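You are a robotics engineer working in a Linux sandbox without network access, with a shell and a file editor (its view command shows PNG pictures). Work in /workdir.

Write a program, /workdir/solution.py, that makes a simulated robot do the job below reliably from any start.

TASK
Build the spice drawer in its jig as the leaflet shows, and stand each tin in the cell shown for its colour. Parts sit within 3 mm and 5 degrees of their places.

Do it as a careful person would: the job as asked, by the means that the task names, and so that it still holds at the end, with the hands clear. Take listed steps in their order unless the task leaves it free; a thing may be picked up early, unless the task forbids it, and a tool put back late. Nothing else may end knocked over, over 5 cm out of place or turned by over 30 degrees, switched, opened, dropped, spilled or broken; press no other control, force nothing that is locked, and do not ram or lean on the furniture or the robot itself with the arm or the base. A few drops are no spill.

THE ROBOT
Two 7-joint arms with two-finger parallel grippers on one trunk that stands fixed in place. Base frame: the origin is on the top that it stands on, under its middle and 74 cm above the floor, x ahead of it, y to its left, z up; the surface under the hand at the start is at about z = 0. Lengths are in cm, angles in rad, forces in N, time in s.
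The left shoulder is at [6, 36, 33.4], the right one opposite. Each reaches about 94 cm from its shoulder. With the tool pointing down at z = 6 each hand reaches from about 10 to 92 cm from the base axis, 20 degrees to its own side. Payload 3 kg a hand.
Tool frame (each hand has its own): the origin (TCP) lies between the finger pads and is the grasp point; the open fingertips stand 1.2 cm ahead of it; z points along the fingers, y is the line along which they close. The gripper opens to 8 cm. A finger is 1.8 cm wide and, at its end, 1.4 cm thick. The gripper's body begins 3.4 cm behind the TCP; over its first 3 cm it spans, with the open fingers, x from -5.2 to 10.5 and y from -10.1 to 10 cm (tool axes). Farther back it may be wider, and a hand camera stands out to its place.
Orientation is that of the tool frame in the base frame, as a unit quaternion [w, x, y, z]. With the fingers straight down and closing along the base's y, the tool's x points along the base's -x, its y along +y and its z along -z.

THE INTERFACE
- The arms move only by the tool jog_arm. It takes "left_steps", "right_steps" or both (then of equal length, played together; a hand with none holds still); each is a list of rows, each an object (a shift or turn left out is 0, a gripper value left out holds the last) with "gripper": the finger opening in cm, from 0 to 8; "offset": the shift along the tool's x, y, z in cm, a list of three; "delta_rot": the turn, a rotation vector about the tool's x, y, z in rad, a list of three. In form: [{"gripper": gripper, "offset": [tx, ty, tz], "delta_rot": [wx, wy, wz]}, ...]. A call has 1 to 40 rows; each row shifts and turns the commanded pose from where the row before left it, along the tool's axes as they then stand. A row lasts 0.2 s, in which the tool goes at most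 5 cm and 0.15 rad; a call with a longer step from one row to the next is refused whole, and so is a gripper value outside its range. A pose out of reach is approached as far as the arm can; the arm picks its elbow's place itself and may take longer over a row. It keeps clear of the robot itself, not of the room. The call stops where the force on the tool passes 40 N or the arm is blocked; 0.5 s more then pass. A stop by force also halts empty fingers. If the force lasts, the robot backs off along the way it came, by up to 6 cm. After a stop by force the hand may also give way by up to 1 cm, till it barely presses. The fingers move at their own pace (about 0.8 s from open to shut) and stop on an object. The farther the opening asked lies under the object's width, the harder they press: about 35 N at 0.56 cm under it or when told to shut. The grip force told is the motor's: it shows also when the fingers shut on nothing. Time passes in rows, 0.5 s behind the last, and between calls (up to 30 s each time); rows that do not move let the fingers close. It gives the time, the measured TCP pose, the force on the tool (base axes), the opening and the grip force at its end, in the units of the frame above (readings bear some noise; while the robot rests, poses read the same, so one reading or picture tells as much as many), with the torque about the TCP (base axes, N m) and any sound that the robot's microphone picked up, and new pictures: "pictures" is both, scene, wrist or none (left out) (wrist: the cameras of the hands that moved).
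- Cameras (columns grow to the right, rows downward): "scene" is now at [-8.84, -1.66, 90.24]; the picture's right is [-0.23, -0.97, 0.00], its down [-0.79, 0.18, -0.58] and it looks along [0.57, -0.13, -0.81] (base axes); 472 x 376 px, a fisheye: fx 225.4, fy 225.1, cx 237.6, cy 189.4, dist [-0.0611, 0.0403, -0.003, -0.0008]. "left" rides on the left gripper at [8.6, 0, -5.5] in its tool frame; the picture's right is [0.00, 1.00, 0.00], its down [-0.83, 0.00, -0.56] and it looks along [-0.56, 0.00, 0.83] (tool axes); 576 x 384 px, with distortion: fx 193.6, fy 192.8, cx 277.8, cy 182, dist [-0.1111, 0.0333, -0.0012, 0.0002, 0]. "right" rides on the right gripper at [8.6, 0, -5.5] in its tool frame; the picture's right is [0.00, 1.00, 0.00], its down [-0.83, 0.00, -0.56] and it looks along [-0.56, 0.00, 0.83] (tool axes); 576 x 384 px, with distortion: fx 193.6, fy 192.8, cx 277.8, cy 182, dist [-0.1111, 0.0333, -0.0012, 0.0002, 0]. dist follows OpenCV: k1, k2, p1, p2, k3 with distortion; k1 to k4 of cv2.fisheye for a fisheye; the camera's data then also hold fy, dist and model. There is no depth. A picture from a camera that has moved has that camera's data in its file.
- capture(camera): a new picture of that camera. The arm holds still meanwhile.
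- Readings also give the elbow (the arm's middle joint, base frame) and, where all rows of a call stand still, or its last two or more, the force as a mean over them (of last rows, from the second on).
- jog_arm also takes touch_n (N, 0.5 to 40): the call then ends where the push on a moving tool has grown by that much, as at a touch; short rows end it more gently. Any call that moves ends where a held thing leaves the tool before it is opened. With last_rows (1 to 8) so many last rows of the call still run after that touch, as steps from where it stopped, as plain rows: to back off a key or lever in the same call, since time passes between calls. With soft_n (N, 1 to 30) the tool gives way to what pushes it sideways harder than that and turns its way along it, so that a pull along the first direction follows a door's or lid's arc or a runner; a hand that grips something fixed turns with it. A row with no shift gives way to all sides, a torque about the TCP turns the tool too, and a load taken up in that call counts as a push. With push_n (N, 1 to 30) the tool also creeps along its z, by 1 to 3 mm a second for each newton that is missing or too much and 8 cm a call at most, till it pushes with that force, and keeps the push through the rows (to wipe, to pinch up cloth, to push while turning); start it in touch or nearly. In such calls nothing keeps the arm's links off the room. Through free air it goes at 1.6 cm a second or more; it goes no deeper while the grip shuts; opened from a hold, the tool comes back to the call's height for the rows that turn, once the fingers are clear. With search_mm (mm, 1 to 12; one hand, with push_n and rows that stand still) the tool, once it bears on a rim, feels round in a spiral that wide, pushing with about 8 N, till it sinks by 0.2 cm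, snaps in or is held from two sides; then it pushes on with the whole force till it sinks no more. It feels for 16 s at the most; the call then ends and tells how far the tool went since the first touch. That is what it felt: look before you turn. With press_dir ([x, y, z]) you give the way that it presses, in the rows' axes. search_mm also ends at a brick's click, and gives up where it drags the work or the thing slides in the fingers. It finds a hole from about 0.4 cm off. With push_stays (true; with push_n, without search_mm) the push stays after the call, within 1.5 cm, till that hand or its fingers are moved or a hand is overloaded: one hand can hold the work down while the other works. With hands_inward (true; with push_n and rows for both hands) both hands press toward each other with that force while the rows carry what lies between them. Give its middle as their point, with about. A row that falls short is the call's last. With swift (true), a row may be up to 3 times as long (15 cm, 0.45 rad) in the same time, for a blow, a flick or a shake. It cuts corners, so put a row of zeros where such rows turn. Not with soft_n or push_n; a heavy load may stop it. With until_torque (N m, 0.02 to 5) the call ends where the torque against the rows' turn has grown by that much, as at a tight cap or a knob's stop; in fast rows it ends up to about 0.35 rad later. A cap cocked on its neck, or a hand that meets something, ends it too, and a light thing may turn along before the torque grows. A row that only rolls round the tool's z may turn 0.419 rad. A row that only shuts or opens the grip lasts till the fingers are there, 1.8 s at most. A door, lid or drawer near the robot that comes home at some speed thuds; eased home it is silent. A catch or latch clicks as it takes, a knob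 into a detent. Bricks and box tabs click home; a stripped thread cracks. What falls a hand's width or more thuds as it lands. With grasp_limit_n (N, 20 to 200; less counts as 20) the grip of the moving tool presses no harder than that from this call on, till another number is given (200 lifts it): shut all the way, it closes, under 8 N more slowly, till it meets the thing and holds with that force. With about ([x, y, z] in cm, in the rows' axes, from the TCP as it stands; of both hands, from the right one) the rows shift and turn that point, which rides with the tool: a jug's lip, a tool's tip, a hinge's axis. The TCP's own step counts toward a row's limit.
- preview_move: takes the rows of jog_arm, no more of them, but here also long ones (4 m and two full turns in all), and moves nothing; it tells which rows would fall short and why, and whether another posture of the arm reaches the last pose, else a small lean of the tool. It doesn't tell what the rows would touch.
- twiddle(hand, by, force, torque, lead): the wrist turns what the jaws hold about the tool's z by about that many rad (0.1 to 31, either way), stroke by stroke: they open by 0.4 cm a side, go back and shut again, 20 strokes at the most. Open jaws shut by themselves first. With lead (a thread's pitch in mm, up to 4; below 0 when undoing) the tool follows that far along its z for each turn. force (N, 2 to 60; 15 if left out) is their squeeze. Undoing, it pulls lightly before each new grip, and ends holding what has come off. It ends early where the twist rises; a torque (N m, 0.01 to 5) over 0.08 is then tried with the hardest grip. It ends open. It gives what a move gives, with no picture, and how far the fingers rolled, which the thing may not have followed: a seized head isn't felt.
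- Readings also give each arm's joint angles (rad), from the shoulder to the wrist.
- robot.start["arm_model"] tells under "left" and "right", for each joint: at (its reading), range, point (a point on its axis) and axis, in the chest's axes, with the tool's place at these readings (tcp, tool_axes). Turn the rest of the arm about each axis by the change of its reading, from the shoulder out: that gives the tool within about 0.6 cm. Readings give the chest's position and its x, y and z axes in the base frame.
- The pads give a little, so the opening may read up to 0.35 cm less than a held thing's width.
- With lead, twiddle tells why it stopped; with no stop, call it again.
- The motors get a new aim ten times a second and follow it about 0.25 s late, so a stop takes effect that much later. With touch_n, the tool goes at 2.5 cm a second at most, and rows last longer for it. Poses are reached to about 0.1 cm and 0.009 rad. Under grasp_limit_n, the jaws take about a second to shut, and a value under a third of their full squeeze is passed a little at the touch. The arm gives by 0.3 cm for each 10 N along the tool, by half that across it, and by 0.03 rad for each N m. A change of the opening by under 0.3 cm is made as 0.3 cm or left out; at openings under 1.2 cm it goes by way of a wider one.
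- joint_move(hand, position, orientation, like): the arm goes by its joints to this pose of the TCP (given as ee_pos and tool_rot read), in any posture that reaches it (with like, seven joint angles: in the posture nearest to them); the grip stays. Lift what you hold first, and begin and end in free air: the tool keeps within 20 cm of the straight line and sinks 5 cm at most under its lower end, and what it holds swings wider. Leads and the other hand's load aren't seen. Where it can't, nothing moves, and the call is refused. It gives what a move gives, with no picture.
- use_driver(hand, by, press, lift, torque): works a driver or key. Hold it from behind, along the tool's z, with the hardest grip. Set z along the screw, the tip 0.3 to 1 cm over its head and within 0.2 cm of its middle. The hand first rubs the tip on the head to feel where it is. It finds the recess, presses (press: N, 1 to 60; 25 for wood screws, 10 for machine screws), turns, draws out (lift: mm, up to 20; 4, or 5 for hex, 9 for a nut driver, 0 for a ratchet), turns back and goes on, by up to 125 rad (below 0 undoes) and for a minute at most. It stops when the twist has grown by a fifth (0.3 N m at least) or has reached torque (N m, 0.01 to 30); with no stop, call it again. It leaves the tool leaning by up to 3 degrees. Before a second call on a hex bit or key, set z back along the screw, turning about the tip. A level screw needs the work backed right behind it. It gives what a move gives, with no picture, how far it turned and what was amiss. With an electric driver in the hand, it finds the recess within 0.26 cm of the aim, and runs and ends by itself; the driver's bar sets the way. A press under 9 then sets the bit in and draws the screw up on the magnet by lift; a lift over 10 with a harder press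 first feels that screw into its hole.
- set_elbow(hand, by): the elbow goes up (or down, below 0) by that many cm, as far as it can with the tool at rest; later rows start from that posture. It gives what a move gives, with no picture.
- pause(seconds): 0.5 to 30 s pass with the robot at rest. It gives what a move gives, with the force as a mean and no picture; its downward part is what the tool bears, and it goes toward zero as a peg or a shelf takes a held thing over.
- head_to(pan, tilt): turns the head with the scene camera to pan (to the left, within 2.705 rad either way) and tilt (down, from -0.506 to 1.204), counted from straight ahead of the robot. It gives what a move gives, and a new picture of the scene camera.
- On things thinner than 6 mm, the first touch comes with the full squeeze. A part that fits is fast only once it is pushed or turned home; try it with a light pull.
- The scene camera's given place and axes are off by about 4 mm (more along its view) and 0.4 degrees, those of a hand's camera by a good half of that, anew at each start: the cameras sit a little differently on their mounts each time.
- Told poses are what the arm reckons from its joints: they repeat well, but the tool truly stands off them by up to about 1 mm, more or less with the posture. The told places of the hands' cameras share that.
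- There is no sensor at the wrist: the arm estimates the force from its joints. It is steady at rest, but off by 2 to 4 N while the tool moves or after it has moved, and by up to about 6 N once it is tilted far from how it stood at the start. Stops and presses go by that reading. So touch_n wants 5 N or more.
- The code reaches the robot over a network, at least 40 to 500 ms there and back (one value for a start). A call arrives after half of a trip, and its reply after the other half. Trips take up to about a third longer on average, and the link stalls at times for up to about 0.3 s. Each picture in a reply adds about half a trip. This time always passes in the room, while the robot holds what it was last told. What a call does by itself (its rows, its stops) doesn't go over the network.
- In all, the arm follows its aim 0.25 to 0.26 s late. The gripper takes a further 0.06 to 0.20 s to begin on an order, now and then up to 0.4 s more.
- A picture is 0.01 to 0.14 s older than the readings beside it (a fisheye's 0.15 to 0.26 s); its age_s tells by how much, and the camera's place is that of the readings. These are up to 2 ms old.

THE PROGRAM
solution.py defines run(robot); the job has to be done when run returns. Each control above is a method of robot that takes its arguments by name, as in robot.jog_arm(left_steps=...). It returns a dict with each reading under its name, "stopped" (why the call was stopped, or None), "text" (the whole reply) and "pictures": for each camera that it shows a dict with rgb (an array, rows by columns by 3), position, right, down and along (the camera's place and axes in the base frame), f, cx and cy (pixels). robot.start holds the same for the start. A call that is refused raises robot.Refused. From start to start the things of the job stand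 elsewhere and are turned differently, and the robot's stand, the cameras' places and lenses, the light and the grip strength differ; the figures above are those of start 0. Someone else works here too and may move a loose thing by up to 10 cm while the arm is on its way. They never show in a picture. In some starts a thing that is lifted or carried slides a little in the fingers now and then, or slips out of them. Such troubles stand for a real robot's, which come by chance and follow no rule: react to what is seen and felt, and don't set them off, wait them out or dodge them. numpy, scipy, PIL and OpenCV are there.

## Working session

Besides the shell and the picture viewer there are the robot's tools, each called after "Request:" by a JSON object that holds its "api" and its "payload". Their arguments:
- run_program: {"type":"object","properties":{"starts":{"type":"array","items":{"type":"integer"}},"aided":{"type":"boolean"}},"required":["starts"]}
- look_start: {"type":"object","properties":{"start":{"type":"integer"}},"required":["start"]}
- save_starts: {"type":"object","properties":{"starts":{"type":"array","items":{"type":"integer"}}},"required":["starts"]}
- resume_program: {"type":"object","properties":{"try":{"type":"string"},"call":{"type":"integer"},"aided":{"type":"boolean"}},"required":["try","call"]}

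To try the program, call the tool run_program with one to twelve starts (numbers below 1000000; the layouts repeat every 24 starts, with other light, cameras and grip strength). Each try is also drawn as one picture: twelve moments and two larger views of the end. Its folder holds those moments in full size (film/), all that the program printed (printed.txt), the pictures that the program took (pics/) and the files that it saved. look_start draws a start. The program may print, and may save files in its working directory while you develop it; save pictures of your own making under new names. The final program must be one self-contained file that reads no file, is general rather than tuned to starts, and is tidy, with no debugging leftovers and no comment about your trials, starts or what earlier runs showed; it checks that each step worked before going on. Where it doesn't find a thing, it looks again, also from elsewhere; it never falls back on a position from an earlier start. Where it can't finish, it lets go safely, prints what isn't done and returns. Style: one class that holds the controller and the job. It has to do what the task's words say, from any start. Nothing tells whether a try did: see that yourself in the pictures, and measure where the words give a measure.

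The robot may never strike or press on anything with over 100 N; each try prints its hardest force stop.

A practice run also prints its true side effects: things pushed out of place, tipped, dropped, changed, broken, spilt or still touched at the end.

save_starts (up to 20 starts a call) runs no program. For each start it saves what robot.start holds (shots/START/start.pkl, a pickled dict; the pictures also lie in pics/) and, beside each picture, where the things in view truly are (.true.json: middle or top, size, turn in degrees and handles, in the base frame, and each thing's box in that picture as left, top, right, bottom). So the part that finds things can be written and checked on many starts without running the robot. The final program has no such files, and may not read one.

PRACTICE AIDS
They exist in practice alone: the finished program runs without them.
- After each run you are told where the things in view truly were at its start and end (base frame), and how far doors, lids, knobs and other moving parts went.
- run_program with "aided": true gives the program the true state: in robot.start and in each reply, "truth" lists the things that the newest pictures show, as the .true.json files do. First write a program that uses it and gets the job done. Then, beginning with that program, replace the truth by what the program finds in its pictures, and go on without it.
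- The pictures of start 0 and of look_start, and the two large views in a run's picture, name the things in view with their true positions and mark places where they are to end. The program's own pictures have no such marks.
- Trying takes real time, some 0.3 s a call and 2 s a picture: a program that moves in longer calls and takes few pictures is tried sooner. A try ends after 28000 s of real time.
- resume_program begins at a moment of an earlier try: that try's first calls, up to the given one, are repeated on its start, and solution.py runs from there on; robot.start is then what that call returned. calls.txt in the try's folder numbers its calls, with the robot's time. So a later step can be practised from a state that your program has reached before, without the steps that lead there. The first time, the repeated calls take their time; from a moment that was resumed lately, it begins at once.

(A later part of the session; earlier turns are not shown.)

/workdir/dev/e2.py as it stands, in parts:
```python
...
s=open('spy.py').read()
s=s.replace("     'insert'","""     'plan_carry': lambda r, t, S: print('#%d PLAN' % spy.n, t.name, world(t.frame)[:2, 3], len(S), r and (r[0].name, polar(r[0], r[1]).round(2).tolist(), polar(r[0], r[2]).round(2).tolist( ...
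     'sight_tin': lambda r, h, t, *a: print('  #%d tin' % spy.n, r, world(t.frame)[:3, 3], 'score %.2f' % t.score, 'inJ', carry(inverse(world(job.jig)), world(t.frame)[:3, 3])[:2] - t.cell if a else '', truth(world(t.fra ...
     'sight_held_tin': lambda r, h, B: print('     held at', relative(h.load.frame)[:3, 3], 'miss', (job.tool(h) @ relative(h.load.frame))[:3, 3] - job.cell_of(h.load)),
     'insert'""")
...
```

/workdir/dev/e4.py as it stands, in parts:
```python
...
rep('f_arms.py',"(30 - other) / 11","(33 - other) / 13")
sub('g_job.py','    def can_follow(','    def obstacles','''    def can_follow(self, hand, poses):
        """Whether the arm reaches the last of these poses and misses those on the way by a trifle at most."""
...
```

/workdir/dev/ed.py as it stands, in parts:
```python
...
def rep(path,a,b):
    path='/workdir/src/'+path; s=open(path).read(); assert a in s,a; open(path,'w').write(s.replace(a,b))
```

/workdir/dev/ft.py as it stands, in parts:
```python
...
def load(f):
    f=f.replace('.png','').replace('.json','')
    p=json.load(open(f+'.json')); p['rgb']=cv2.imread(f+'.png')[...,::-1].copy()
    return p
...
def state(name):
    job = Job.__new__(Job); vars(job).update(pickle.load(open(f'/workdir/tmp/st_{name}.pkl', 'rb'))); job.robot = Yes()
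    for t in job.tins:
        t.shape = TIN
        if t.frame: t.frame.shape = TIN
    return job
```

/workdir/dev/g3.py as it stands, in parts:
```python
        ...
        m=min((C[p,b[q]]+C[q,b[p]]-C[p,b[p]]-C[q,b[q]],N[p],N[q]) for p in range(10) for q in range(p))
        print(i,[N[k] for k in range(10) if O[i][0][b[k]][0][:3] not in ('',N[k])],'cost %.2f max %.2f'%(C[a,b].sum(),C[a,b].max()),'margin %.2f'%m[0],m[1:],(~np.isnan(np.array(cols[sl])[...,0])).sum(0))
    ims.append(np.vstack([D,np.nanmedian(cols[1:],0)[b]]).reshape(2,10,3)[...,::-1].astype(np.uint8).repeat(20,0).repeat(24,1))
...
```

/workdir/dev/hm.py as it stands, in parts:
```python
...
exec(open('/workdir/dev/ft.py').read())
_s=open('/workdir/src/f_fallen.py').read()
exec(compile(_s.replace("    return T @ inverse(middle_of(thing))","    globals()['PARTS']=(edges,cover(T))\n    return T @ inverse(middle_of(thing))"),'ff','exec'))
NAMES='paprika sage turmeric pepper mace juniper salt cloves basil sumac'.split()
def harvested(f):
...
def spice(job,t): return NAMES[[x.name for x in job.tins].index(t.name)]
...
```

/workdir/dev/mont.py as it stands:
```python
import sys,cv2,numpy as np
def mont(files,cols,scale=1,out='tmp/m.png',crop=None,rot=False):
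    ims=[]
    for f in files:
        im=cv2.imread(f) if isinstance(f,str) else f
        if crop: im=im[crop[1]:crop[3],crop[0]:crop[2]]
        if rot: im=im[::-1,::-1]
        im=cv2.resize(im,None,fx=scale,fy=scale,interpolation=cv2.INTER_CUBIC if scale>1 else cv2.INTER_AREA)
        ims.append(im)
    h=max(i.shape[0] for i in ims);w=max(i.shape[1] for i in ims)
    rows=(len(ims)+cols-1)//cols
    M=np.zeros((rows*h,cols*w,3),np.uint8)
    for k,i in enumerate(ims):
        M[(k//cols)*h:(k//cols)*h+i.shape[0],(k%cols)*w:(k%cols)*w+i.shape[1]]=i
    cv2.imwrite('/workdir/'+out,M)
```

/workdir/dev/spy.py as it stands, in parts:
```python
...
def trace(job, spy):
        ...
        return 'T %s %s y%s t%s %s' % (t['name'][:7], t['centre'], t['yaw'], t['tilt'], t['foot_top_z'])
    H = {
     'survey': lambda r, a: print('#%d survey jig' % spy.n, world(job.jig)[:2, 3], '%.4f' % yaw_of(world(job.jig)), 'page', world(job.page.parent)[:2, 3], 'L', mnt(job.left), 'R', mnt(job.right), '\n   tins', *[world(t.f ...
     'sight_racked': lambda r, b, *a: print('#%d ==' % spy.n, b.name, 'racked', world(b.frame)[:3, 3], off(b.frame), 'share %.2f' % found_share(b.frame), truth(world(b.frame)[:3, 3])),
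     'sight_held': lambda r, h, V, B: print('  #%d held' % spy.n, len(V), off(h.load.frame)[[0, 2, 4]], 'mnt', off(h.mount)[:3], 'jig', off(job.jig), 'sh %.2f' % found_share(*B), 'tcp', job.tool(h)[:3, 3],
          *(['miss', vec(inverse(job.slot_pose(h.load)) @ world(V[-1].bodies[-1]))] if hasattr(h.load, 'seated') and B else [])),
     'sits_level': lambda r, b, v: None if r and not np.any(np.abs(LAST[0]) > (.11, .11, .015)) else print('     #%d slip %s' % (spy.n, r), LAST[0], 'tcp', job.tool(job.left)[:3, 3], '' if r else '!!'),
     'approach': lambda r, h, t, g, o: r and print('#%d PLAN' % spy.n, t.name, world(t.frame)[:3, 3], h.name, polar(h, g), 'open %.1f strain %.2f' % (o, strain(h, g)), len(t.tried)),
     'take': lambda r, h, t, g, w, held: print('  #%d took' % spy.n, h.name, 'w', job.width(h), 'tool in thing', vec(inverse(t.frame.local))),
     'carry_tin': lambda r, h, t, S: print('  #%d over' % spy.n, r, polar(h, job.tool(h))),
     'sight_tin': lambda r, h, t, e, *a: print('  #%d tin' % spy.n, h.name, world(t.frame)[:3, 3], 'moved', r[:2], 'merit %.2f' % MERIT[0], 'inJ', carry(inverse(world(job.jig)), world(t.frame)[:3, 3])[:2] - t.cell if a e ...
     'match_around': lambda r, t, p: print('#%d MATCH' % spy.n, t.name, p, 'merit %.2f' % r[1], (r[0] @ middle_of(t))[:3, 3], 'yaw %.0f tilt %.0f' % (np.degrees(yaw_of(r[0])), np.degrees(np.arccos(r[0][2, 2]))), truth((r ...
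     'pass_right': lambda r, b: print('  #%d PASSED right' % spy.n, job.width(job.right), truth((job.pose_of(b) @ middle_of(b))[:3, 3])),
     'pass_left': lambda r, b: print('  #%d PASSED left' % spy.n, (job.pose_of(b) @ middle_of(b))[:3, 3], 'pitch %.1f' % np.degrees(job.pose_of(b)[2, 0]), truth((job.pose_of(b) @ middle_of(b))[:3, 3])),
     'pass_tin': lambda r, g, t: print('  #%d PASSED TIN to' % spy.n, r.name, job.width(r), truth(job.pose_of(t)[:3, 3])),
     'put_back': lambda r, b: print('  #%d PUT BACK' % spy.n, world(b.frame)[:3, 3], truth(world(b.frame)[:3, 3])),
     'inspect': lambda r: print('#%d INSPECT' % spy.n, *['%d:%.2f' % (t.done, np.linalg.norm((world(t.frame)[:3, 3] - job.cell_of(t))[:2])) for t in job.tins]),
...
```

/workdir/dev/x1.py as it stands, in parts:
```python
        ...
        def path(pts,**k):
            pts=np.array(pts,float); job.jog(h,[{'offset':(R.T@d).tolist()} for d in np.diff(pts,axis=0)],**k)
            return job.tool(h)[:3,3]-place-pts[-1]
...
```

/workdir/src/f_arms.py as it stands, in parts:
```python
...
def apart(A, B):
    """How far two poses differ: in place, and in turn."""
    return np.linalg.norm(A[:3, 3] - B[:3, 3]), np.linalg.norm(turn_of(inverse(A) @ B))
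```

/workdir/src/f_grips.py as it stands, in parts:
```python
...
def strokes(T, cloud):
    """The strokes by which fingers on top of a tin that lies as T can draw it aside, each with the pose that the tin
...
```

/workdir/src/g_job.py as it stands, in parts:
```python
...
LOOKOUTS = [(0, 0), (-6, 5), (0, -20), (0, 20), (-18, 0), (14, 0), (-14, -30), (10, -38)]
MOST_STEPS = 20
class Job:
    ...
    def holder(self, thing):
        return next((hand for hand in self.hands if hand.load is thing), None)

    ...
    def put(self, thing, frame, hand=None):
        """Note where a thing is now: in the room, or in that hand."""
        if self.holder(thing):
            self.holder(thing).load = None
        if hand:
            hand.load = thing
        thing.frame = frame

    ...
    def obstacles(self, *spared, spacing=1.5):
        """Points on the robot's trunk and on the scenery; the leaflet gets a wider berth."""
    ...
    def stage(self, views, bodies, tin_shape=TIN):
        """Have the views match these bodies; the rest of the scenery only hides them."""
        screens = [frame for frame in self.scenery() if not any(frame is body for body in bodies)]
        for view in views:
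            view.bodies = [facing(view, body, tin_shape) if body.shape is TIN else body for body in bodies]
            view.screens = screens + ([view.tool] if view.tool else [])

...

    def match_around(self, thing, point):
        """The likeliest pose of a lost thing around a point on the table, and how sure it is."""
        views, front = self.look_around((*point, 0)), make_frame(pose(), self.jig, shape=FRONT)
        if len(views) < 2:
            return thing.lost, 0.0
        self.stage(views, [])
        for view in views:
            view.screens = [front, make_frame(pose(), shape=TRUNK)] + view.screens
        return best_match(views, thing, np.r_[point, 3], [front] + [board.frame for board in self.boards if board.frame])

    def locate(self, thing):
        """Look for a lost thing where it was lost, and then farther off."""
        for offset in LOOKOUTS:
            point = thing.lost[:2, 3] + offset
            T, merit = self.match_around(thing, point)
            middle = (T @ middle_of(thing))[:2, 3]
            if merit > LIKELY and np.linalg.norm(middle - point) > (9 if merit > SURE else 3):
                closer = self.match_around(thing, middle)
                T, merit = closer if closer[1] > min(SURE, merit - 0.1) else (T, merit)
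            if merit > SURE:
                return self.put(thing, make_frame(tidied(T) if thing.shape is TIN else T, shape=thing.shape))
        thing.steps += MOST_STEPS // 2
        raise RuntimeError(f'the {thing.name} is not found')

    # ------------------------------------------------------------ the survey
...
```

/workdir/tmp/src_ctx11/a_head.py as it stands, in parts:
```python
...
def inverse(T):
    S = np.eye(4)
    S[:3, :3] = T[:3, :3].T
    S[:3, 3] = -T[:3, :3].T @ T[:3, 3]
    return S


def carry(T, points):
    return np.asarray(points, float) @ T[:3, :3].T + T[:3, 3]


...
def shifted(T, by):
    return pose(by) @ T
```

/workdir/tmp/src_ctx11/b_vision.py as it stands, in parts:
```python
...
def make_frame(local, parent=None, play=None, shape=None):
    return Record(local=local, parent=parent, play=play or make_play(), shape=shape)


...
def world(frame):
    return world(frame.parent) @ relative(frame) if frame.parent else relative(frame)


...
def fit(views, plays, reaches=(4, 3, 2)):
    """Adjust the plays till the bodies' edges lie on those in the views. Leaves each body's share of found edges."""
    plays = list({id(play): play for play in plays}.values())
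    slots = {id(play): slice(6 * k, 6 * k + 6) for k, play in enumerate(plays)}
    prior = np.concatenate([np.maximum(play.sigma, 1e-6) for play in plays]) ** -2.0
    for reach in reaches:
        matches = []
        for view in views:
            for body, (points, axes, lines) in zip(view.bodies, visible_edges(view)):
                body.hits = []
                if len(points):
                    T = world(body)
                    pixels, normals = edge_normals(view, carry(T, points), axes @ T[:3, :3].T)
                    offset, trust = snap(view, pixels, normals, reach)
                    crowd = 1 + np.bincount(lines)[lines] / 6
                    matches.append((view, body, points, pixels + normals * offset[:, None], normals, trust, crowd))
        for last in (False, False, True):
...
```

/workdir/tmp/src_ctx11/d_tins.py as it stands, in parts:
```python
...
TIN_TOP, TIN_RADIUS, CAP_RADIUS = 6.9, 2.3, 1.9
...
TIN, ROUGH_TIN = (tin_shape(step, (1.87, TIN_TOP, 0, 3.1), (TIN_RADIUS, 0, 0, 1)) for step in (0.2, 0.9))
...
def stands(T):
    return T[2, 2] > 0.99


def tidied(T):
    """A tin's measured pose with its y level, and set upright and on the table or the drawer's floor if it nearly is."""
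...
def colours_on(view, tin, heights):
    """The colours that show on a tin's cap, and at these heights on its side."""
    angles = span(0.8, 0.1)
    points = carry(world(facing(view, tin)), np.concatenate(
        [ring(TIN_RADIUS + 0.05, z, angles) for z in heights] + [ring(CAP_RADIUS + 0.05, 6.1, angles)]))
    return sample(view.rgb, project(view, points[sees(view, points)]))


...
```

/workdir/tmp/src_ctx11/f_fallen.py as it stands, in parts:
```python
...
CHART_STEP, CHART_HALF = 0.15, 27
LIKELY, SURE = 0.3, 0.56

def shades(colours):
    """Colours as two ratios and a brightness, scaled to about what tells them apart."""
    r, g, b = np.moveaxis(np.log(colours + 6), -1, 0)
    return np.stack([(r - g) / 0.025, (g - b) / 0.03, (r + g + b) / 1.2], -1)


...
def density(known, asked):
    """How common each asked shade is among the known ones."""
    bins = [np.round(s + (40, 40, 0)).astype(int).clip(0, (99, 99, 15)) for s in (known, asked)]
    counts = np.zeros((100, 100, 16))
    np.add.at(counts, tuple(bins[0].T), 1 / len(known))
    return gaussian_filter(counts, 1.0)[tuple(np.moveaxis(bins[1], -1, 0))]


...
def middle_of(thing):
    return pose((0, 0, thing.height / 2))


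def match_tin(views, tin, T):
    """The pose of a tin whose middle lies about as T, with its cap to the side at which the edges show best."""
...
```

```bash
cd /workdir && export OMP_NUM_THREADS=1 OPENBLAS_NUM_THREADS=1 && cat > dev/hn.py <<'EOF'
import sys; A=sys.argv; sys.argv=['x']; __name__='lib'
exec(open('/workdir/dev/hm.py').read())
fs=sorted(glob.glob('/workdir/tmp/h/'+A[1]+'.pkl'),key=lambda f:(f.rsplit('_',1)[0],int(f.rsplit('_',1)[1][:-4])))[int(A[3])::int(A[2])]
for f in fs:
    job,views,thing,point,T=harvested(f)
    if thing is None or len(views)<2: continue
    for tin in job.tins:
        if tin.frame and not tin.done and not job.holder(tin) and np.linalg.norm(world(tin.frame)[:2,3]-point)<26:
            M=world(tin.frame)@middle_of(tin); job.stage(views,[tin.frame]); e,P=match_tin(views,tin,M)
            me=[t for n,t in T.items() if spice(job,tin) in n]
            print(os.path.basename(f)[:-4],spice(job,tin),len(views),'d %.0f'%np.linalg.norm(M[:2,3]-point),'e %.2f'%e,'moved %.2f'%apart(M,P)[0],'tilt %.0f'%np.degrees(np.arccos(M[2,2])),'true %.1f'%np.linalg.norm(me[0]['centre']-M[:3,3]) if me else '',flush=True)
EOF
(python dev/hn.py '*' 2 0 > tmp/o0 2>&1 &) ; python dev/hn.py '*' 2 1 > tmp/o1 2>&1; sleep 10; cat tmp/o0 tmp/o1 | wc -l; cat tmp/o0 tmp/o1 | sort -k7,7n | head -50; cat tmp/o0 tmp/o1 | awk '$9>0.45 && $7>0.35' | head -20
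```

```text
455
034_start74_473 cloves 4 d 12 e 0.10 moved 0.20 tilt 0 
034_start74_545 cloves 4 d 12 e 0.10 moved 0.50 tilt 0 
034_start74_486 cloves 4 d 20 e 0.13 moved 0.16 tilt 0 
032_start77_523 turmeric 4 d 25 e 0.18 moved 0.00 tilt 0 
032_start73_484 turmeric 4 d 8 e 0.20 moved 0.40 tilt 0 
034_start74_876 sumac 4 d 26 e 0.20 moved 0.00 tilt 0 
032_start79_675 turmeric 4 d 11 e 0.23 moved 0.65 tilt 0 
034_start74_850 sumac 4 d 26 e 0.23 moved 0.00 tilt 0 
032_start80_569 sumac 4 d 23 e 0.24 moved 0.09 tilt 0 
034_start74_585 cloves 4 d 4 e 0.24 moved 0.47 tilt 0 
034_start77_624 mace 4 d 15 e 0.25 moved 0.53 tilt 90 true 1.1
032_start79_636 turmeric 4 d 15 e 0.26 moved 0.43 tilt 0 
032_start79_649 turmeric 4 d 6 e 0.26 moved 0.33 tilt 0 
034_start73_595 salt 4 d 18 e 0.26 moved 0.19 tilt 0 true 0.7
034_start74_745 cloves 4 d 16 e 0.26 moved 0.25 tilt 0 
034_start74_863 sumac 4 d 26 e 0.26 moved 0.00 tilt 0 
034_start73_542 salt 4 d 22 e 0.27 moved 0.90 tilt 0 true 0.7
032_start73_497 turmeric 4 d 15 e 0.28 moved 0.58 tilt 0 
032_start80_681 sumac 4 d 25 e 0.28 moved 0.11 tilt 0 
034_start77_624 sumac 4 d 14 e 0.28 moved 0.35 tilt 0 
032_start79_702 turmeric 4 d 20 e 0.29 moved 0.24 tilt 0 
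032_start73_429 sage 4 d 22 e 0.30 moved 0.11 tilt 0 
032_start73_541 salt 4 d 8 e 0.30 moved 0.29 tilt 0 
034_start74_545 sumac 4 d 25 e 0.30 moved 0.01 tilt 0 
034_start77_547 mace 4 d 5 e 0.30 moved 0.23 tilt 90 true 1.1
032_start80_485 cloves 4 d 2 e 0.31 moved 0.44 tilt 0 
034_start74_473 sumac 4 d 25 e 0.31 moved 0.00 tilt 0 
032_start80_420 cloves 4 d 7 e 0.33 moved 0.19 tilt 0 
034_start77_596 mace 3 d 24 e 0.33 moved 0.54 tilt 90 true 1.1
034_start77_692 sumac 4 d 13 e 0.33 moved 0.48 tilt 0 
034_start77_760 sumac 4 d 13 e 0.33 moved 0.50 tilt 0 
032_start80_433 cloves 4 d 1 e 0.34 moved 0.19 tilt 0 
032_start80_556 cloves 4 d 1 e 0.34 moved 0.41 tilt 0 
032_start80_556 sumac 4 d 25 e 0.34 moved 0.02 tilt 0 
032_start76_766 juniper 4 d 25 e 0.35 moved 0.22 tilt 0 
032_start80_520 cloves 4 d 17 e 0.35 moved 0.39 tilt 0 
032_start73_645 salt 4 d 22 e 0.36 moved 0.57 tilt 0 
032_start75_346 turmeric 4 d 25 e 0.36 moved 0.18 tilt 0 
032_start76_600 juniper 4 d 22 e 0.36 moved 0.23 tilt 0 
032_start80_485 sumac 4 d 26 e 0.36 moved 0.00 tilt 0 
034_start73_582 salt 4 d 19 e 0.36 moved 0.22 tilt 0 true 0.7
034_start76_493 juniper 4 d 20 e 0.36 moved 0.11 tilt 0 true 0.2
034_start76_655 juniper 4 d 22 e 0.36 moved 0.14 tilt 0 true 0.2
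034_start74_486 sumac 4 d 23 e 0.37 moved 0.22 tilt 0 
032_start80_459 cloves 4 d 2 e 0.38 moved 0.26 tilt 0 
032_start73_597 salt 4 d 10 e 0.39 moved 0.44 tilt 0 
032_start73_722 salt 4 d 2 e 0.39 moved 0.43 tilt 0 
032_start80_472 cloves 4 d 14 e 0.39 moved 0.28 tilt 0 
032_start80_533 cloves 4 d 4 e 0.39 moved 0.11 tilt 0 
034_start76_493 cloves 4 d 25 e 0.39 moved 0.19 tilt 0 
032_start73_624 salt 4 d 22 e 0.46 moved 0.60 tilt 0 
032_start73_693 salt 4 d 18 e 0.50 moved 0.65 tilt 0 
034_start77_510 sumac 4 d 5 e 0.51 moved 0.60 tilt 0 
034_start77_547 sumac 4 d 10 e 0.61 moved 0.72 tilt 0 
034_start77_747 sumac 4 d 5 e 0.61 moved 0.78 tilt 0 
032_start73_645 salt 4 d 22 e 0.36 moved 0.57 tilt 0 
034_start77_523 sumac 4 d 12 e 0.60 moved 0.68 tilt 0 
```

```bash
cd /workdir && export OMP_NUM_THREADS=1 OPENBLAS_NUM_THREADS=1 && cat > dev/hc.py <<'EOF'
import sys; A=sys.argv; sys.argv=['x']; __name__='lib'
exec(open('/workdir/dev/hm.py').read())
fs=sorted(glob.glob('/workdir/tmp/h/'+A[1]+'.pkl'),key=lambda f:(f.rsplit('_',1)[0],int(f.rsplit('_',1)[1][:-4])))[int(A[3])::int(A[2])]
out={}
for f in fs:
    job,views,thing,point,T=harvested(f)
    if thing is None or thing.shape is not TIN or len(views)<2: continue
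    P,m=job.match_around(thing,point); out[os.path.basename(f)[:-4]]=(P,m,PARTS)
pickle.dump(out,open('/workdir/tmp/hc%s.pkl'%A[3],'wb'))
EOF
(python dev/hc.py '*' 2 0 > tmp/o0 2>&1 &) ; timeout 575 python dev/hc.py '*' 2 1 > tmp/o1 2>&1; cat tmp/o0 tmp/o1; ls tmp/hc*
```

```text
ls: cannot access 'tmp/hc*': No such file or directory
```

```bash
cd /workdir && export OMP_NUM_THREADS=1 OPENBLAS_NUM_THREADS=1 && (nohup python dev/hc.py '*' 2 1 > tmp/o1 2>&1 &) ; cat > tmp/t1.py <<'EOF'
exec(open('/workdir/dev/ft.py').read())
job=state('034_start74_838')
tin=next(t for t in job.tins if t.frame and not t.done and not stands(world(t.frame)))
T=world(tin.frame); cloud=job.obstacles(tin,spacing=0.7); print(tin.name, inverse(world(job.jig))@T)
def clashes(S):
    x, y, z = carry(inverse(S), cloud).T
    m=(np.hypot(x, y) < np.where(z < 4.8, TIN_RADIUS, CAP_RADIUS) - 0.3) & (z > 0.2) & (z < TIN_TOP - 0.2)
    return carry(inverse(world(job.jig)),cloud[m]).round(1)
print(clashes(T))
axis=T[:3,2]*(1,1,0)
for a in (-5,-2.5,2.5,5): print(a,clashes(shifted(T,a*axis)).tolist())
EOF
python tmp/t1.py
```

```text
Traceback (most recent call last):
  File "/workdir/tmp/t1.py", line 3, in <module>
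    tin=next(t for t in job.tins if t.frame and not t.done and not stands(world(t.frame)))
StopIteration
```

```bash
cd /workdir && export OMP_NUM_THREADS=1 OPENBLAS_NUM_THREADS=1 && cat > tmp/t1.py <<'EOF'
import sys; sys.argv=['x']; __name__='lib'
exec(open('/workdir/dev/hm.py').read())
job=state('034_start74_838')
tin=next(t for t in job.tins if not t.frame)
T=tin.lost; cloud=job.obstacles(tin,spacing=0.7); print(tin.name, inverse(world(job.jig))@T)
def clashes(S):
    x, y, z = carry(inverse(S), cloud).T
    m=(np.hypot(x, y) < np.where(z < 4.8, TIN_RADIUS, CAP_RADIUS) - 0.3) & (z > 0.2) & (z < TIN_TOP - 0.2)
    return carry(inverse(world(job.jig)),cloud[m]).round(1)
print(clashes(T))
axis=T[:3,2]*(1,1,0)
for a in (-5,-2.5,2.5,5): print(a,clashes(shifted(T,a*axis)).tolist())
print(len(strokes(T,cloud)))
EOF
python tmp/t1.py
```

```text
tin for cell 9 [[  0.001  -1.     -0.028   2.443]
 [  0.013  -0.028   1.    -14.11 ]
 [ -1.     -0.001   0.013   2.852]
 [  0.      0.      0.      1.   ]]
[]
-5 [[0.6, -15.6, 2.8], [0.6, -15.6, 3.4], [0.6, -15.3, 2.8], [0.6, -15.3, 3.4], [1.3, -15.6, 1.5], [1.3, -15.6, 2.1], [1.3, -15.6, 2.8], [1.3, -15.6, 3.4], [1.3, -15.6, 4.1], [1.3, -15.3, 1.5], [1.3, -15.3, 2.1], [1.3, -15.3, 2.8], [1.3, -15.3, 3.4], [1.3, -15.3, 4.0], [2.0, -15.6, 1.5], [2.0, -15.6, 2.1], [2.0, -15.6, 2.8], [2.0, -15.6, 3.4], [2.0, -15.6, 4.1], [2.0, -15.6, 4.7], [2.0, -15.3, 1.5], [2.0, -15.3, 2.1], [2.0, -15.3, 2.8], [2.0, -15.3, 3.4], [2.0, -15.3, 4.1], [2.0, -15.3, 4.7], [2.7, -15.6, 1.5], [2.7, -15.6, 2.1], [2.7, -15.6, 2.8], [2.7, -15.6, 3.4], [2.7, -15.6, 4.1], [2.7, -15.6, 4.7], [2.7, -15.3, 1.5], [2.7, -15.3, 2.1], [2.7, -15.3, 2.8], [2.7, -15.3, 3.4], [2.7, -15.3, 4.1], [2.7, -15.3, 4.7], [3.4, -15.6, 1.5], [3.4, -15.6, 2.1], [3.4, -15.6, 2.8], [3.4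, -15.6, 3.4], [3.4, -15.6, 4.1], [3.4, -15.3, 1.5], [3.4, -15.3, 2.1], [3.4, -15.3, 2.8], [3.4, -15.3, 3.4], [3.4, -15.3, 4.1], [4.1, -15.6, 2.1], [4.1, -15.6, 2.8], [4.1, -15.6, 3.4], [4.1, -15.6, 4.1], [4.1, -15.3, 2.1], [4.1, -15.3, 2.8], [4.1, -15.3, 3.4], [4.1, -15.3, 4.1], [0.5, -15.0, 2.8], [1.1, -15.3, 1.5], [1.1, -15.3, 2.1], [1.1, -15.3, 2.8], [1.1, -15.3, 3.4], [1.1, -15.3, 4.0], [1.1, -15.0, 1.5], [1.1, -15.0, 2.1], [1.1, -15.0, 2.8], [1.1, -15.0, 3.4], [1.1, -15.0, 4.1], [1.8, -15.3, 1.5], [1.8, -15.3, 2.1], [1.8, -15.3, 2.8], [1.8, -15.3, 3.4], [1.8, -15.3, 4.1], [1.8, -15.3, 4.7], [1.8, -15.0, 1.5], [1.8, -15.0, 2.1], [1.8, -15.0, 2.8], [1.8, -15.0, 3.4], [1.8, -15.0, 4.1], [1.8, -15.0, 4.7], [2.4, -15.3, 1.5], [2.4, -15.3, 2.1], [2.4, -15.3, 2.8], [2.4, -15.3, 3.4], [2.4, -15.3, 4.1], [2.4, -15.3, 4.7], [2.4, -15.0, 1.5], [2.4, -15.0, 2.1], [2.4, -15.0, 2.8], [2.4, -15.0, 3.4], [2.4, -15.0, 4.1], [2.4, -15.0, 4.7], [3.0, -15.3, 1.5], [3.0, -15.3, 2.1], [3.0, -15.3, 2.8], [3.0, -15.3, 3.4], [3.0, -15.3, 4.1], [3.0, -15.3, 4.7], [3.0, -15.0, 1.5], [3.0, -15.0, 2.1], [3.0, -15.0, 2.8], [3.0, -15.0, 3.4], [3.0, -15.0, 4.1], [3.0, -15.0, 4.7], [3.7, -15.3, 1.5], [3.7, -15.3, 2.1], [3.7, -15.3, 2.8], [3.7, -15.3, 3.4], [3.7, -15.3, 4.1], [3.7, -15.0, 1.5], [3.7, -15.0, 2.1], [3.7, -15.0, 2.8], [3.7, -15.0, 3.4], [3.7, -15.0, 4.1], [4.3, -15.3, 2.1], [4.3, -15.3, 2.8], [4.3, -15.3, 3.4], [4.3, -15.0, 2.8], [4.3, -15.0, 3.4], [0.7, -15.9, 2.1], [0.7, -15.9, 2.8], [0.7, -15.9, 3.4], [0.7, -15.3, 2.1], [0.7, -15.3, 2.8], [0.7, -15.3, 3.4], [1.4, -15.9, 1.5], [1.4, -15.9, 2.1], [1.4, -15.9, 2.8], [1.4, -15.9, 3.4], [1.4, -15.9, 4.1], [1.4, -15.3, 1.5], [1.4, -15.3, 2.1], [1.4, -15.3, 2.8], [1.4, -15.3, 3.4], [1.4, -15.3, 4.1], [2.1, -15.9, 1.5], [2.1, -15.9, 2.1],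 [2.1, -15.9, 2.8], [2.1, -15.9, 3.4], [2.1, -15.9, 4.1], [2.1, -15.9, 4.7], [2.1, -15.3, 1.5], [2.1, -15.3, 2.1], [2.1, -15.3, 2.8], [2.1, -15.3, 3.4], [2.1, -15.3, 4.1], [2.1, -15.3, 4.7], [2.8, -15.9, 1.5], [2.8, -15.9, 2.1], [2.8, -15.9, 2.8], [2.8, -15.9, 3.4], [2.8, -15.9, 4.1], [2.8, -15.9, 4.7], [2.8, -15.3, 1.5], [2.8, -15.3, 2.1], [2.8, -15.3, 2.8], [2.8, -15.3, 3.4], [2.8, -15.3, 4.1], [2.8, -15.3, 4.7], [3.4, -15.9, 1.5], [3.4, -15.9, 2.1], [3.4, -15.9, 2.8], [3.4, -15.9, 3.4], [3.4, -15.9, 4.1], [3.4, -15.3, 1.5], [3.4, -15.3, 2.1], [3.4, -15.3, 2.8], [3.4, -15.3, 3.4], [3.4, -15.3, 4.1], [4.1, -15.9, 2.1], [4.1, -15.9, 2.8], [4.1, -15.9, 3.4], [4.1, -15.3, 2.1], [4.1, -15.3, 2.8], [4.1, -15.3, 3.4], [0.6, -15.0, 2.8], [0.6, -15.0, 3.4], [0.6, -14.7, 2.8], [0.6, -14.7, 3.4], [1.2, -15.0, 1.5], [1.2, -15.0, 2.1], [1.2, -15.0, 2.8], [1.2, -15.0, 3.4], [1.2, -15.0, 4.1], [1.2, -14.7, 1.5], [1.2, -14.7, 2.1], [1.2, -14.7, 2.8], [1.2, -14.7, 3.4], [1.2, -14.7, 4.1], [1.9, -15.0, 1.5], [1.9, -15.0, 2.1], [1.9, -15.0, 2.8], [1.9, -15.0, 3.4], [1.9, -15.0, 4.1], [1.9, -15.0, 4.7], [1.9, -14.7, 1.5], [1.9, -14.7, 2.1], [1.9, -14.7, 2.8], [1.9, -14.7, 3.4], [1.9, -14.7, 4.1], [1.9, -14.7, 4.7], [2.5, -15.0, 1.5], [2.5, -15.0, 2.1], [2.5, -15.0, 2.8], [2.5, -15.0, 3.4], [2.5, -15.0, 4.1], [2.5, -15.0, 4.7], [2.5, -14.7, 1.5], [2.5, -14.7, 2.1], [2.5, -14.7, 2.8], [2.5, -14.7, 3.4], [2.5, -14.7, 4.1], [2.5, -14.7, 4.7], [3.1, -15.0, 1.5], [3.1, -15.0, 2.1], [3.1, -15.0, 2.8], [3.1, -15.0, 3.4], [3.1, -15.0, 4.1], [3.1, -15.0, 4.7], [3.1, -14.7, 1.5], [3.1, -14.7, 2.1], [3.1, -14.7, 2.8], [3.1, -14.7, 3.4], [3.1, -14.7, 4.1], [3.1, -14.7, 4.7], [3.7, -15.0, 1.5], [3.7, -15.0, 2.1], [3.7, -15.0, 2.8], [3.7, -15.0, 3.4], [3.7, -15.0, 4.1], [3.7, -14.7, 1.5], [3.7, -14.7, 2.1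], [3.7, -14.7, 2.8], [3.7, -14.7, 3.4], [3.7, -14.7, 4.1], [4.3, -15.0, 2.8], [4.3, -15.0, 3.4], [4.3, -14.7, 2.8], [4.3, -14.7, 3.4]]
-2.5 [[0.6, -15.6, 2.8], [0.6, -15.6, 3.4], [0.6, -15.3, 2.8], [0.6, -15.3, 3.4], [1.3, -15.6, 1.5], [1.3, -15.6, 2.1], [1.3, -15.6, 2.8], [1.3, -15.6, 3.4], [1.3, -15.6, 4.1], [1.3, -15.3, 1.5], [1.3, -15.3, 2.1], [1.3, -15.3, 2.8], [1.3, -15.3, 3.4], [1.3, -15.3, 4.0], [2.0, -15.6, 1.5], [2.0, -15.6, 2.1], [2.0, -15.6, 2.8], [2.0, -15.6, 3.4], [2.0, -15.6, 4.1], [2.0, -15.6, 4.7], [2.0, -15.3, 1.5], [2.0, -15.3, 2.1], [2.0, -15.3, 2.8], [2.0, -15.3, 3.4], [2.0, -15.3, 4.1], [2.0, -15.3, 4.7], [2.7, -15.6, 1.5], [2.7, -15.6, 2.1], [2.7, -15.6, 2.8], [2.7, -15.6, 3.4], [2.7, -15.6, 4.1], [2.7, -15.6, 4.7], [2.7, -15.3, 1.5], [2.7, -15.3, 2.1], [2.7, -15.3, 2.8], [2.7, -15.3, 3.4], [2.7, -15.3, 4.1], [2.7, -15.3, 4.7], [3.4, -15.6, 1.5], [3.4, -15.6, 2.1], [3.4, -15.6, 2.8], [3.4, -15.6, 3.4], [3.4, -15.6, 4.1], [3.4, -15.3, 1.5], [3.4, -15.3, 2.1], [3.4, -15.3, 2.8], [3.4, -15.3, 3.4], [3.4, -15.3, 4.1], [4.1, -15.6, 2.1], [4.1, -15.6, 2.8], [4.1, -15.6, 3.4], [4.1, -15.6, 4.1], [4.1, -15.3, 2.1], [4.1, -15.3, 2.8], [4.1, -15.3, 3.4], [4.1, -15.3, 4.1], [0.5, -15.0, 2.8], [1.1, -15.3, 1.5], [1.1, -15.3, 2.1], [1.1, -15.3, 2.8], [1.1, -15.3, 3.4], [1.1, -15.3, 4.0], [1.1, -15.0, 1.5], [1.1, -15.0, 2.1], [1.1, -15.0, 2.8], [1.1, -15.0, 3.4], [1.1, -15.0, 4.1], [1.8, -15.3, 1.5], [1.8, -15.3, 2.1], [1.8, -15.3, 2.8], [1.8, -15.3, 3.4], [1.8, -15.3, 4.1], [1.8, -15.3, 4.7], [1.8, -15.0, 1.5], [1.8, -15.0, 2.1], [1.8, -15.0, 2.8], [1.8, -15.0, 3.4], [1.8, -15.0, 4.1], [1.8, -15.0, 4.7], [2.4, -15.3, 1.5], [2.4, -15.3, 2.1], [2.4, -15.3, 2.8], [2.4, -15.3, 3.4], [2.4, -15.3, 4.1], [2.4, -15.3, 4.7], [2.4, -15.0, 1.5], [2.4, -15.0, 2.1], [2.4,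 -15.0, 2.8], [2.4, -15.0, 3.4], [2.4, -15.0, 4.1], [2.4, -15.0, 4.7], [3.0, -15.3, 1.5], [3.0, -15.3, 2.1], [3.0, -15.3, 2.8], [3.0, -15.3, 3.4], [3.0, -15.3, 4.1], [3.0, -15.3, 4.7], [3.0, -15.0, 1.5], [3.0, -15.0, 2.1], [3.0, -15.0, 2.8], [3.0, -15.0, 3.4], [3.0, -15.0, 4.1], [3.0, -15.0, 4.7], [3.7, -15.3, 1.5], [3.7, -15.3, 2.1], [3.7, -15.3, 2.8], [3.7, -15.3, 3.4], [3.7, -15.3, 4.1], [3.7, -15.0, 1.5], [3.7, -15.0, 2.1], [3.7, -15.0, 2.8], [3.7, -15.0, 3.4], [3.7, -15.0, 4.1], [4.3, -15.3, 2.1], [4.3, -15.3, 2.8], [4.3, -15.3, 3.4], [4.3, -15.0, 2.1], [4.3, -15.0, 2.8], [4.3, -15.0, 3.4], [0.7, -15.9, 2.1], [0.7, -15.9, 2.8], [0.7, -15.9, 3.4], [0.7, -15.3, 2.1], [0.7, -15.3, 2.8], [0.7, -15.3, 3.4], [1.4, -15.9, 1.5], [1.4, -15.9, 2.1], [1.4, -15.9, 2.8], [1.4, -15.9, 3.4], [1.4, -15.9, 4.1], [1.4, -15.3, 1.5], [1.4, -15.3, 2.1], [1.4, -15.3, 2.8], [1.4, -15.3, 3.4], [1.4, -15.3, 4.1], [2.1, -15.9, 1.5], [2.1, -15.9, 2.1], [2.1, -15.9, 2.8], [2.1, -15.9, 3.4], [2.1, -15.9, 4.1], [2.1, -15.9, 4.7], [2.1, -15.3, 1.5], [2.1, -15.3, 2.1], [2.1, -15.3, 2.8], [2.1, -15.3, 3.4], [2.1, -15.3, 4.1], [2.1, -15.3, 4.7], [2.8, -15.9, 1.5], [2.8, -15.9, 2.1], [2.8, -15.9, 2.8], [2.8, -15.9, 3.4], [2.8, -15.9, 4.1], [2.8, -15.9, 4.7], [2.8, -15.3, 1.5], [2.8, -15.3, 2.1], [2.8, -15.3, 2.8], [2.8, -15.3, 3.4], [2.8, -15.3, 4.1], [2.8, -15.3, 4.7], [3.4, -15.9, 1.5], [3.4, -15.9, 2.1], [3.4, -15.9, 2.8], [3.4, -15.9, 3.4], [3.4, -15.9, 4.1], [3.4, -15.3, 1.5], [3.4, -15.3, 2.1], [3.4, -15.3, 2.8], [3.4, -15.3, 3.4], [3.4, -15.3, 4.1], [4.1, -15.9, 2.1], [4.1, -15.9, 2.8], [4.1, -15.9, 3.4], [4.1, -15.3, 2.1], [4.1, -15.3, 2.8], [4.1, -15.3, 3.4], [0.6, -15.0, 2.8], [0.6, -15.0, 3.4], [0.6, -14.7, 2.1], [0.6, -14.7, 2.8], [0.6, -14.7, 3.4], [1.2, -15.0, 1.5], [1.2, -15.0, 2.1], [1.2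, -15.0, 2.8], [1.2, -15.0, 3.4], [1.2, -15.0, 4.1], [1.2, -14.7, 1.5], [1.2, -14.7, 2.1], [1.2, -14.7, 2.8], [1.2, -14.7, 3.4], [1.2, -14.7, 4.1], [1.9, -15.0, 1.5], [1.9, -15.0, 2.1], [1.9, -15.0, 2.8], [1.9, -15.0, 3.4], [1.9, -15.0, 4.1], [1.9, -15.0, 4.7], [1.9, -14.7, 1.5], [1.9, -14.7, 2.1], [1.9, -14.7, 2.8], [1.9, -14.7, 3.4], [1.9, -14.7, 4.1], [1.9, -14.7, 4.7], [2.5, -15.0, 1.5], [2.5, -15.0, 2.1], [2.5, -15.0, 2.8], [2.5, -15.0, 3.4], [2.5, -15.0, 4.1], [2.5, -15.0, 4.7], [2.5, -14.7, 1.5], [2.5, -14.7, 2.1], [2.5, -14.7, 2.8], [2.5, -14.7, 3.4], [2.5, -14.7, 4.1], [2.5, -14.7, 4.7], [3.1, -15.0, 1.5], [3.1, -15.0, 2.1], [3.1, -15.0, 2.8], [3.1, -15.0, 3.4], [3.1, -15.0, 4.1], [3.1, -15.0, 4.7], [3.1, -14.7, 1.5], [3.1, -14.7, 2.1], [3.1, -14.7, 2.8], [3.1, -14.7, 3.4], [3.1, -14.7, 4.1], [3.1, -14.7, 4.7], [3.7, -15.0, 1.5], [3.7, -15.0, 2.1], [3.7, -15.0, 2.8], [3.7, -15.0, 3.4], [3.7, -15.0, 4.1], [3.7, -14.7, 1.5], [3.7, -14.7, 2.1], [3.7, -14.7, 2.8], [3.7, -14.7, 3.4], [3.7, -14.7, 4.1], [4.3, -15.0, 2.8], [4.3, -15.0, 3.4], [4.3, -14.7, 2.8], [4.3, -14.7, 3.4]]
2.5 [[4.0, -9.3, 2.2], [4.0, -9.3, 2.9], [4.0, -9.3, 3.6], [4.0, -8.7, 2.2], [4.0, -8.7, 2.9], [4.0, -8.7, 3.6]]
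5 [[4.0, -8.7, 2.2], [4.0, -8.7, 2.9], [4.0, -8.7, 3.6]]
0
```

```bash
cd /workdir && sleep 500; ls tmp/hc*; ps aux | grep hc.py | wc -l
```

```text
tmp/hc0.pkl
2
```

```bash
cd /workdir && export OMP_NUM_THREADS=1 OPENBLAS_NUM_THREADS=1 && sleep 200; ls tmp/hc*; cat > tmp/t1.py <<'EOF'
import sys; sys.argv=['x']; __name__='lib'
exec(open('/workdir/dev/hm.py').read())
R={}
for f in glob.glob('/workdir/tmp/hc?.pkl'): R.update(pickle.load(open(f,'rb')))
def own_shades(tin): return np.concatenate([shades(tin.colours) * (k, k, 1) + (0, 0, d) for k in (0.85, 1, 1.15) for d in (-1, 0, 1)])
for k in sorted(R,key=lambda f:(f.rsplit('_',1)[0],int(f.rsplit('_',1)[1]))):
    P,m,parts=R[k]
    if m<0.45: continue
    job,views,thing,point,T=harvested('/workdir/tmp/h/%s.pkl'%k)
    job.stage(views,[]); fr=make_frame(P,shape=TIN)
    seen=shades(np.concatenate([colours_on(v,fr,(0.6,1.4,2.2,3,3.8,4.3)) for v in views]))
    L=np.array([np.log(density(own_shades(t),seen)+1e-5).mean() for t in job.tins])
    i=[t.name for t in job.tins].index(thing.name); o=np.delete(L,i); 
    if L[i]-o.max()<1.0: print(k,NAMES[i],'m %.2f'%m,np.round(parts,2),len(seen),'margin %.2f'%(L[i]-o.max()),NAMES[np.argsort(-L)[0]],NAMES[np.argsort(-L)[1]],(P@middle_of(thing))[:3,3].round(1))
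print(len(R))
EOF
python tmp/t1.py
```

```text
tmp/hc0.pkl
tmp/hc1.pkl
032_start79_675 pepper m 0.75 [0.65 0.31] 465 margin 0.02 pepper salt [37.1 -4.2  2.2]
032_start79_914 pepper m 0.72 [0.62 0.42] 357 margin 0.79 pepper salt [26.2 -1.5  2.4]
032_start79_927 pepper m 0.67 [0.57 0.58] 476 margin 0.90 pepper salt [26.2 -1.5  2.3]
032_start80_622 pepper m 0.69 [0.59 0.35] 476 margin 0.96 pepper salt [ 45.9 -22.9   2.3]
034_start73_582 pepper m 0.55 [0.51 0.03] 476 margin -0.99 cloves pepper [39.3 -1.7  7.8]
034_start73_595 pepper m 0.65 [0.55 0.42] 476 margin -0.91 cloves pepper [39.4 -1.8  7.8]
034_start74_585 mace m 0.56 [0.5  0.06] 476 margin -0.78 cloves mace [ 43.  -23.6   3.3]
034_start76_555 pepper m 0.75 [0.66 0.09] 476 margin 0.85 pepper salt [ 48.9 -15.1   2.2]
034_start76_605 pepper m 0.75 [0.66 0.09] 476 margin 0.86 pepper salt [ 48.9 -15.    2.2]
034_start76_618 pepper m 0.72 [0.67 0.05] 476 margin 0.85 pepper salt [ 48.9 -15.    2.2]
161
```

```bash
cd /workdir/dev && cat ed.py && python - <<'EOF'
from ed import *
rep('g_job.py','''    def match_around(self, thing, point):
''','''    def miss_tins(self, views, point):
        """Note as lost the loose tins around a point that no longer show where they were."""
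        for tin in self.tins:
            if tin.frame and not (tin.done or self.holder(tin)) and np.linalg.norm(world(tin.frame)[:2, 3] - point) < 16:
                self.stage(views, [tin.frame])
                if match_tin(views, tin, world(tin.frame) @ middle_of(tin))[0] < 0.25:
                    tin.lost, tin.frame = world(tin.frame), None

    def match_around(self, thing, point):
''')
rep('g_job.py','''            return thing.lost, 0.0
        self.stage(views, [])
''','''            return thing.lost, 0.0
        self.miss_tins(views, point)
        self.stage(views, [])
''')
rep('g_job.py','''        for offset in LOOKOUTS:
            point =''','''        matches = []
        for offset in LOOKOUTS:
            point =''')
rep('g_job.py','''            if merit > SURE:
                return self.put(thing, make_frame(tidied(T) if thing.shape is TIN else T, shape=thing.shape))
        thing.steps += MOST_STEPS // 2
        raise RuntimeError(f'the {thing.name} is not found')
''','''            matches.append((T, merit))
            if merit > SURE:
                break
        else:
            thing.steps += MOST_STEPS // 3
        T, merit = max(matches, key=lambda match: match[1])
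        if merit < FAIR:
            raise RuntimeError(f'the {thing.name} is not found')
        self.put(thing, make_frame(tidied(T) if thing.shape is TIN else T, shape=thing.shape))
''')
rep('f_fallen.py','LIKELY, SURE = 0.3, 0.56','LIKELY, FAIR, SURE = 0.3, 0.44, 0.56')
EOF
cd /workdir && export OMP_NUM_THREADS=1 OPENBLAS_NUM_THREADS=1 && sed -i "s/'take': lambda r, h, t, g, w, held: /'take': lambda r, h, t, g, w, held, *a: /" dev/spy.py && python dev/hm.py '034_start74_[45]*' | cut -c1-200; ./mk.sh dev/spy.py dev/drops.py dev/chaos_t.py
```

```text
def sub(path,a,b,new):
    path='/workdir/src/'+path; s=open(path).read(); i=s.index(a); j=s.index(b,i+1) if b else len(s)
    open(path,'w').write(s[:i]+new+s[j:])
def rep(path,a,b):
    path='/workdir/src/'+path; s=open(path).read(); assert a in s,a; open(path,'w').write(s.replace(a,b))
034_start74_449 turmeric 4 m 0.83 parts [0.73 0.67] [ 24.  -10.    2.3] tilt 91 | near turmeric tin 0.1 | own ([24.1, -9.9, 2.3], 90) lost: [] 10s
034_start74_473 pepper 4 m 0.54 parts [0.44 0.39] [ 41.9 -19.5   3.5] tilt 0 | near pepper tin 0.2 | own ([41.9, -19.3, 3.5], 0) lost: ['cloves'] 9s
034_start74_486 pepper 4 m 0.60 parts [0.5 0.4] [ 41.8 -19.3   3.3] tilt 1 | near pepper tin 0.2 | own ([41.9, -19.3, 3.5], 0) lost: [] 9s
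034_start74_545 pepper 4 m 0.58 parts [0.48 0.38] [ 41.8 -19.4   3.5] tilt 1 | near pepper tin 0.2 | own ([41.9, -19.3, 3.5], 0) lost: ['cloves'] 9s
034_start74_585 mace 4 m 0.70 parts [0.6  0.61] [ 48.4 -29.6   3.4] tilt 1 | near mace tin 0.1 | own ([48.5, -29.5, 3.5], 0) lost: ['cloves'] 9s
```

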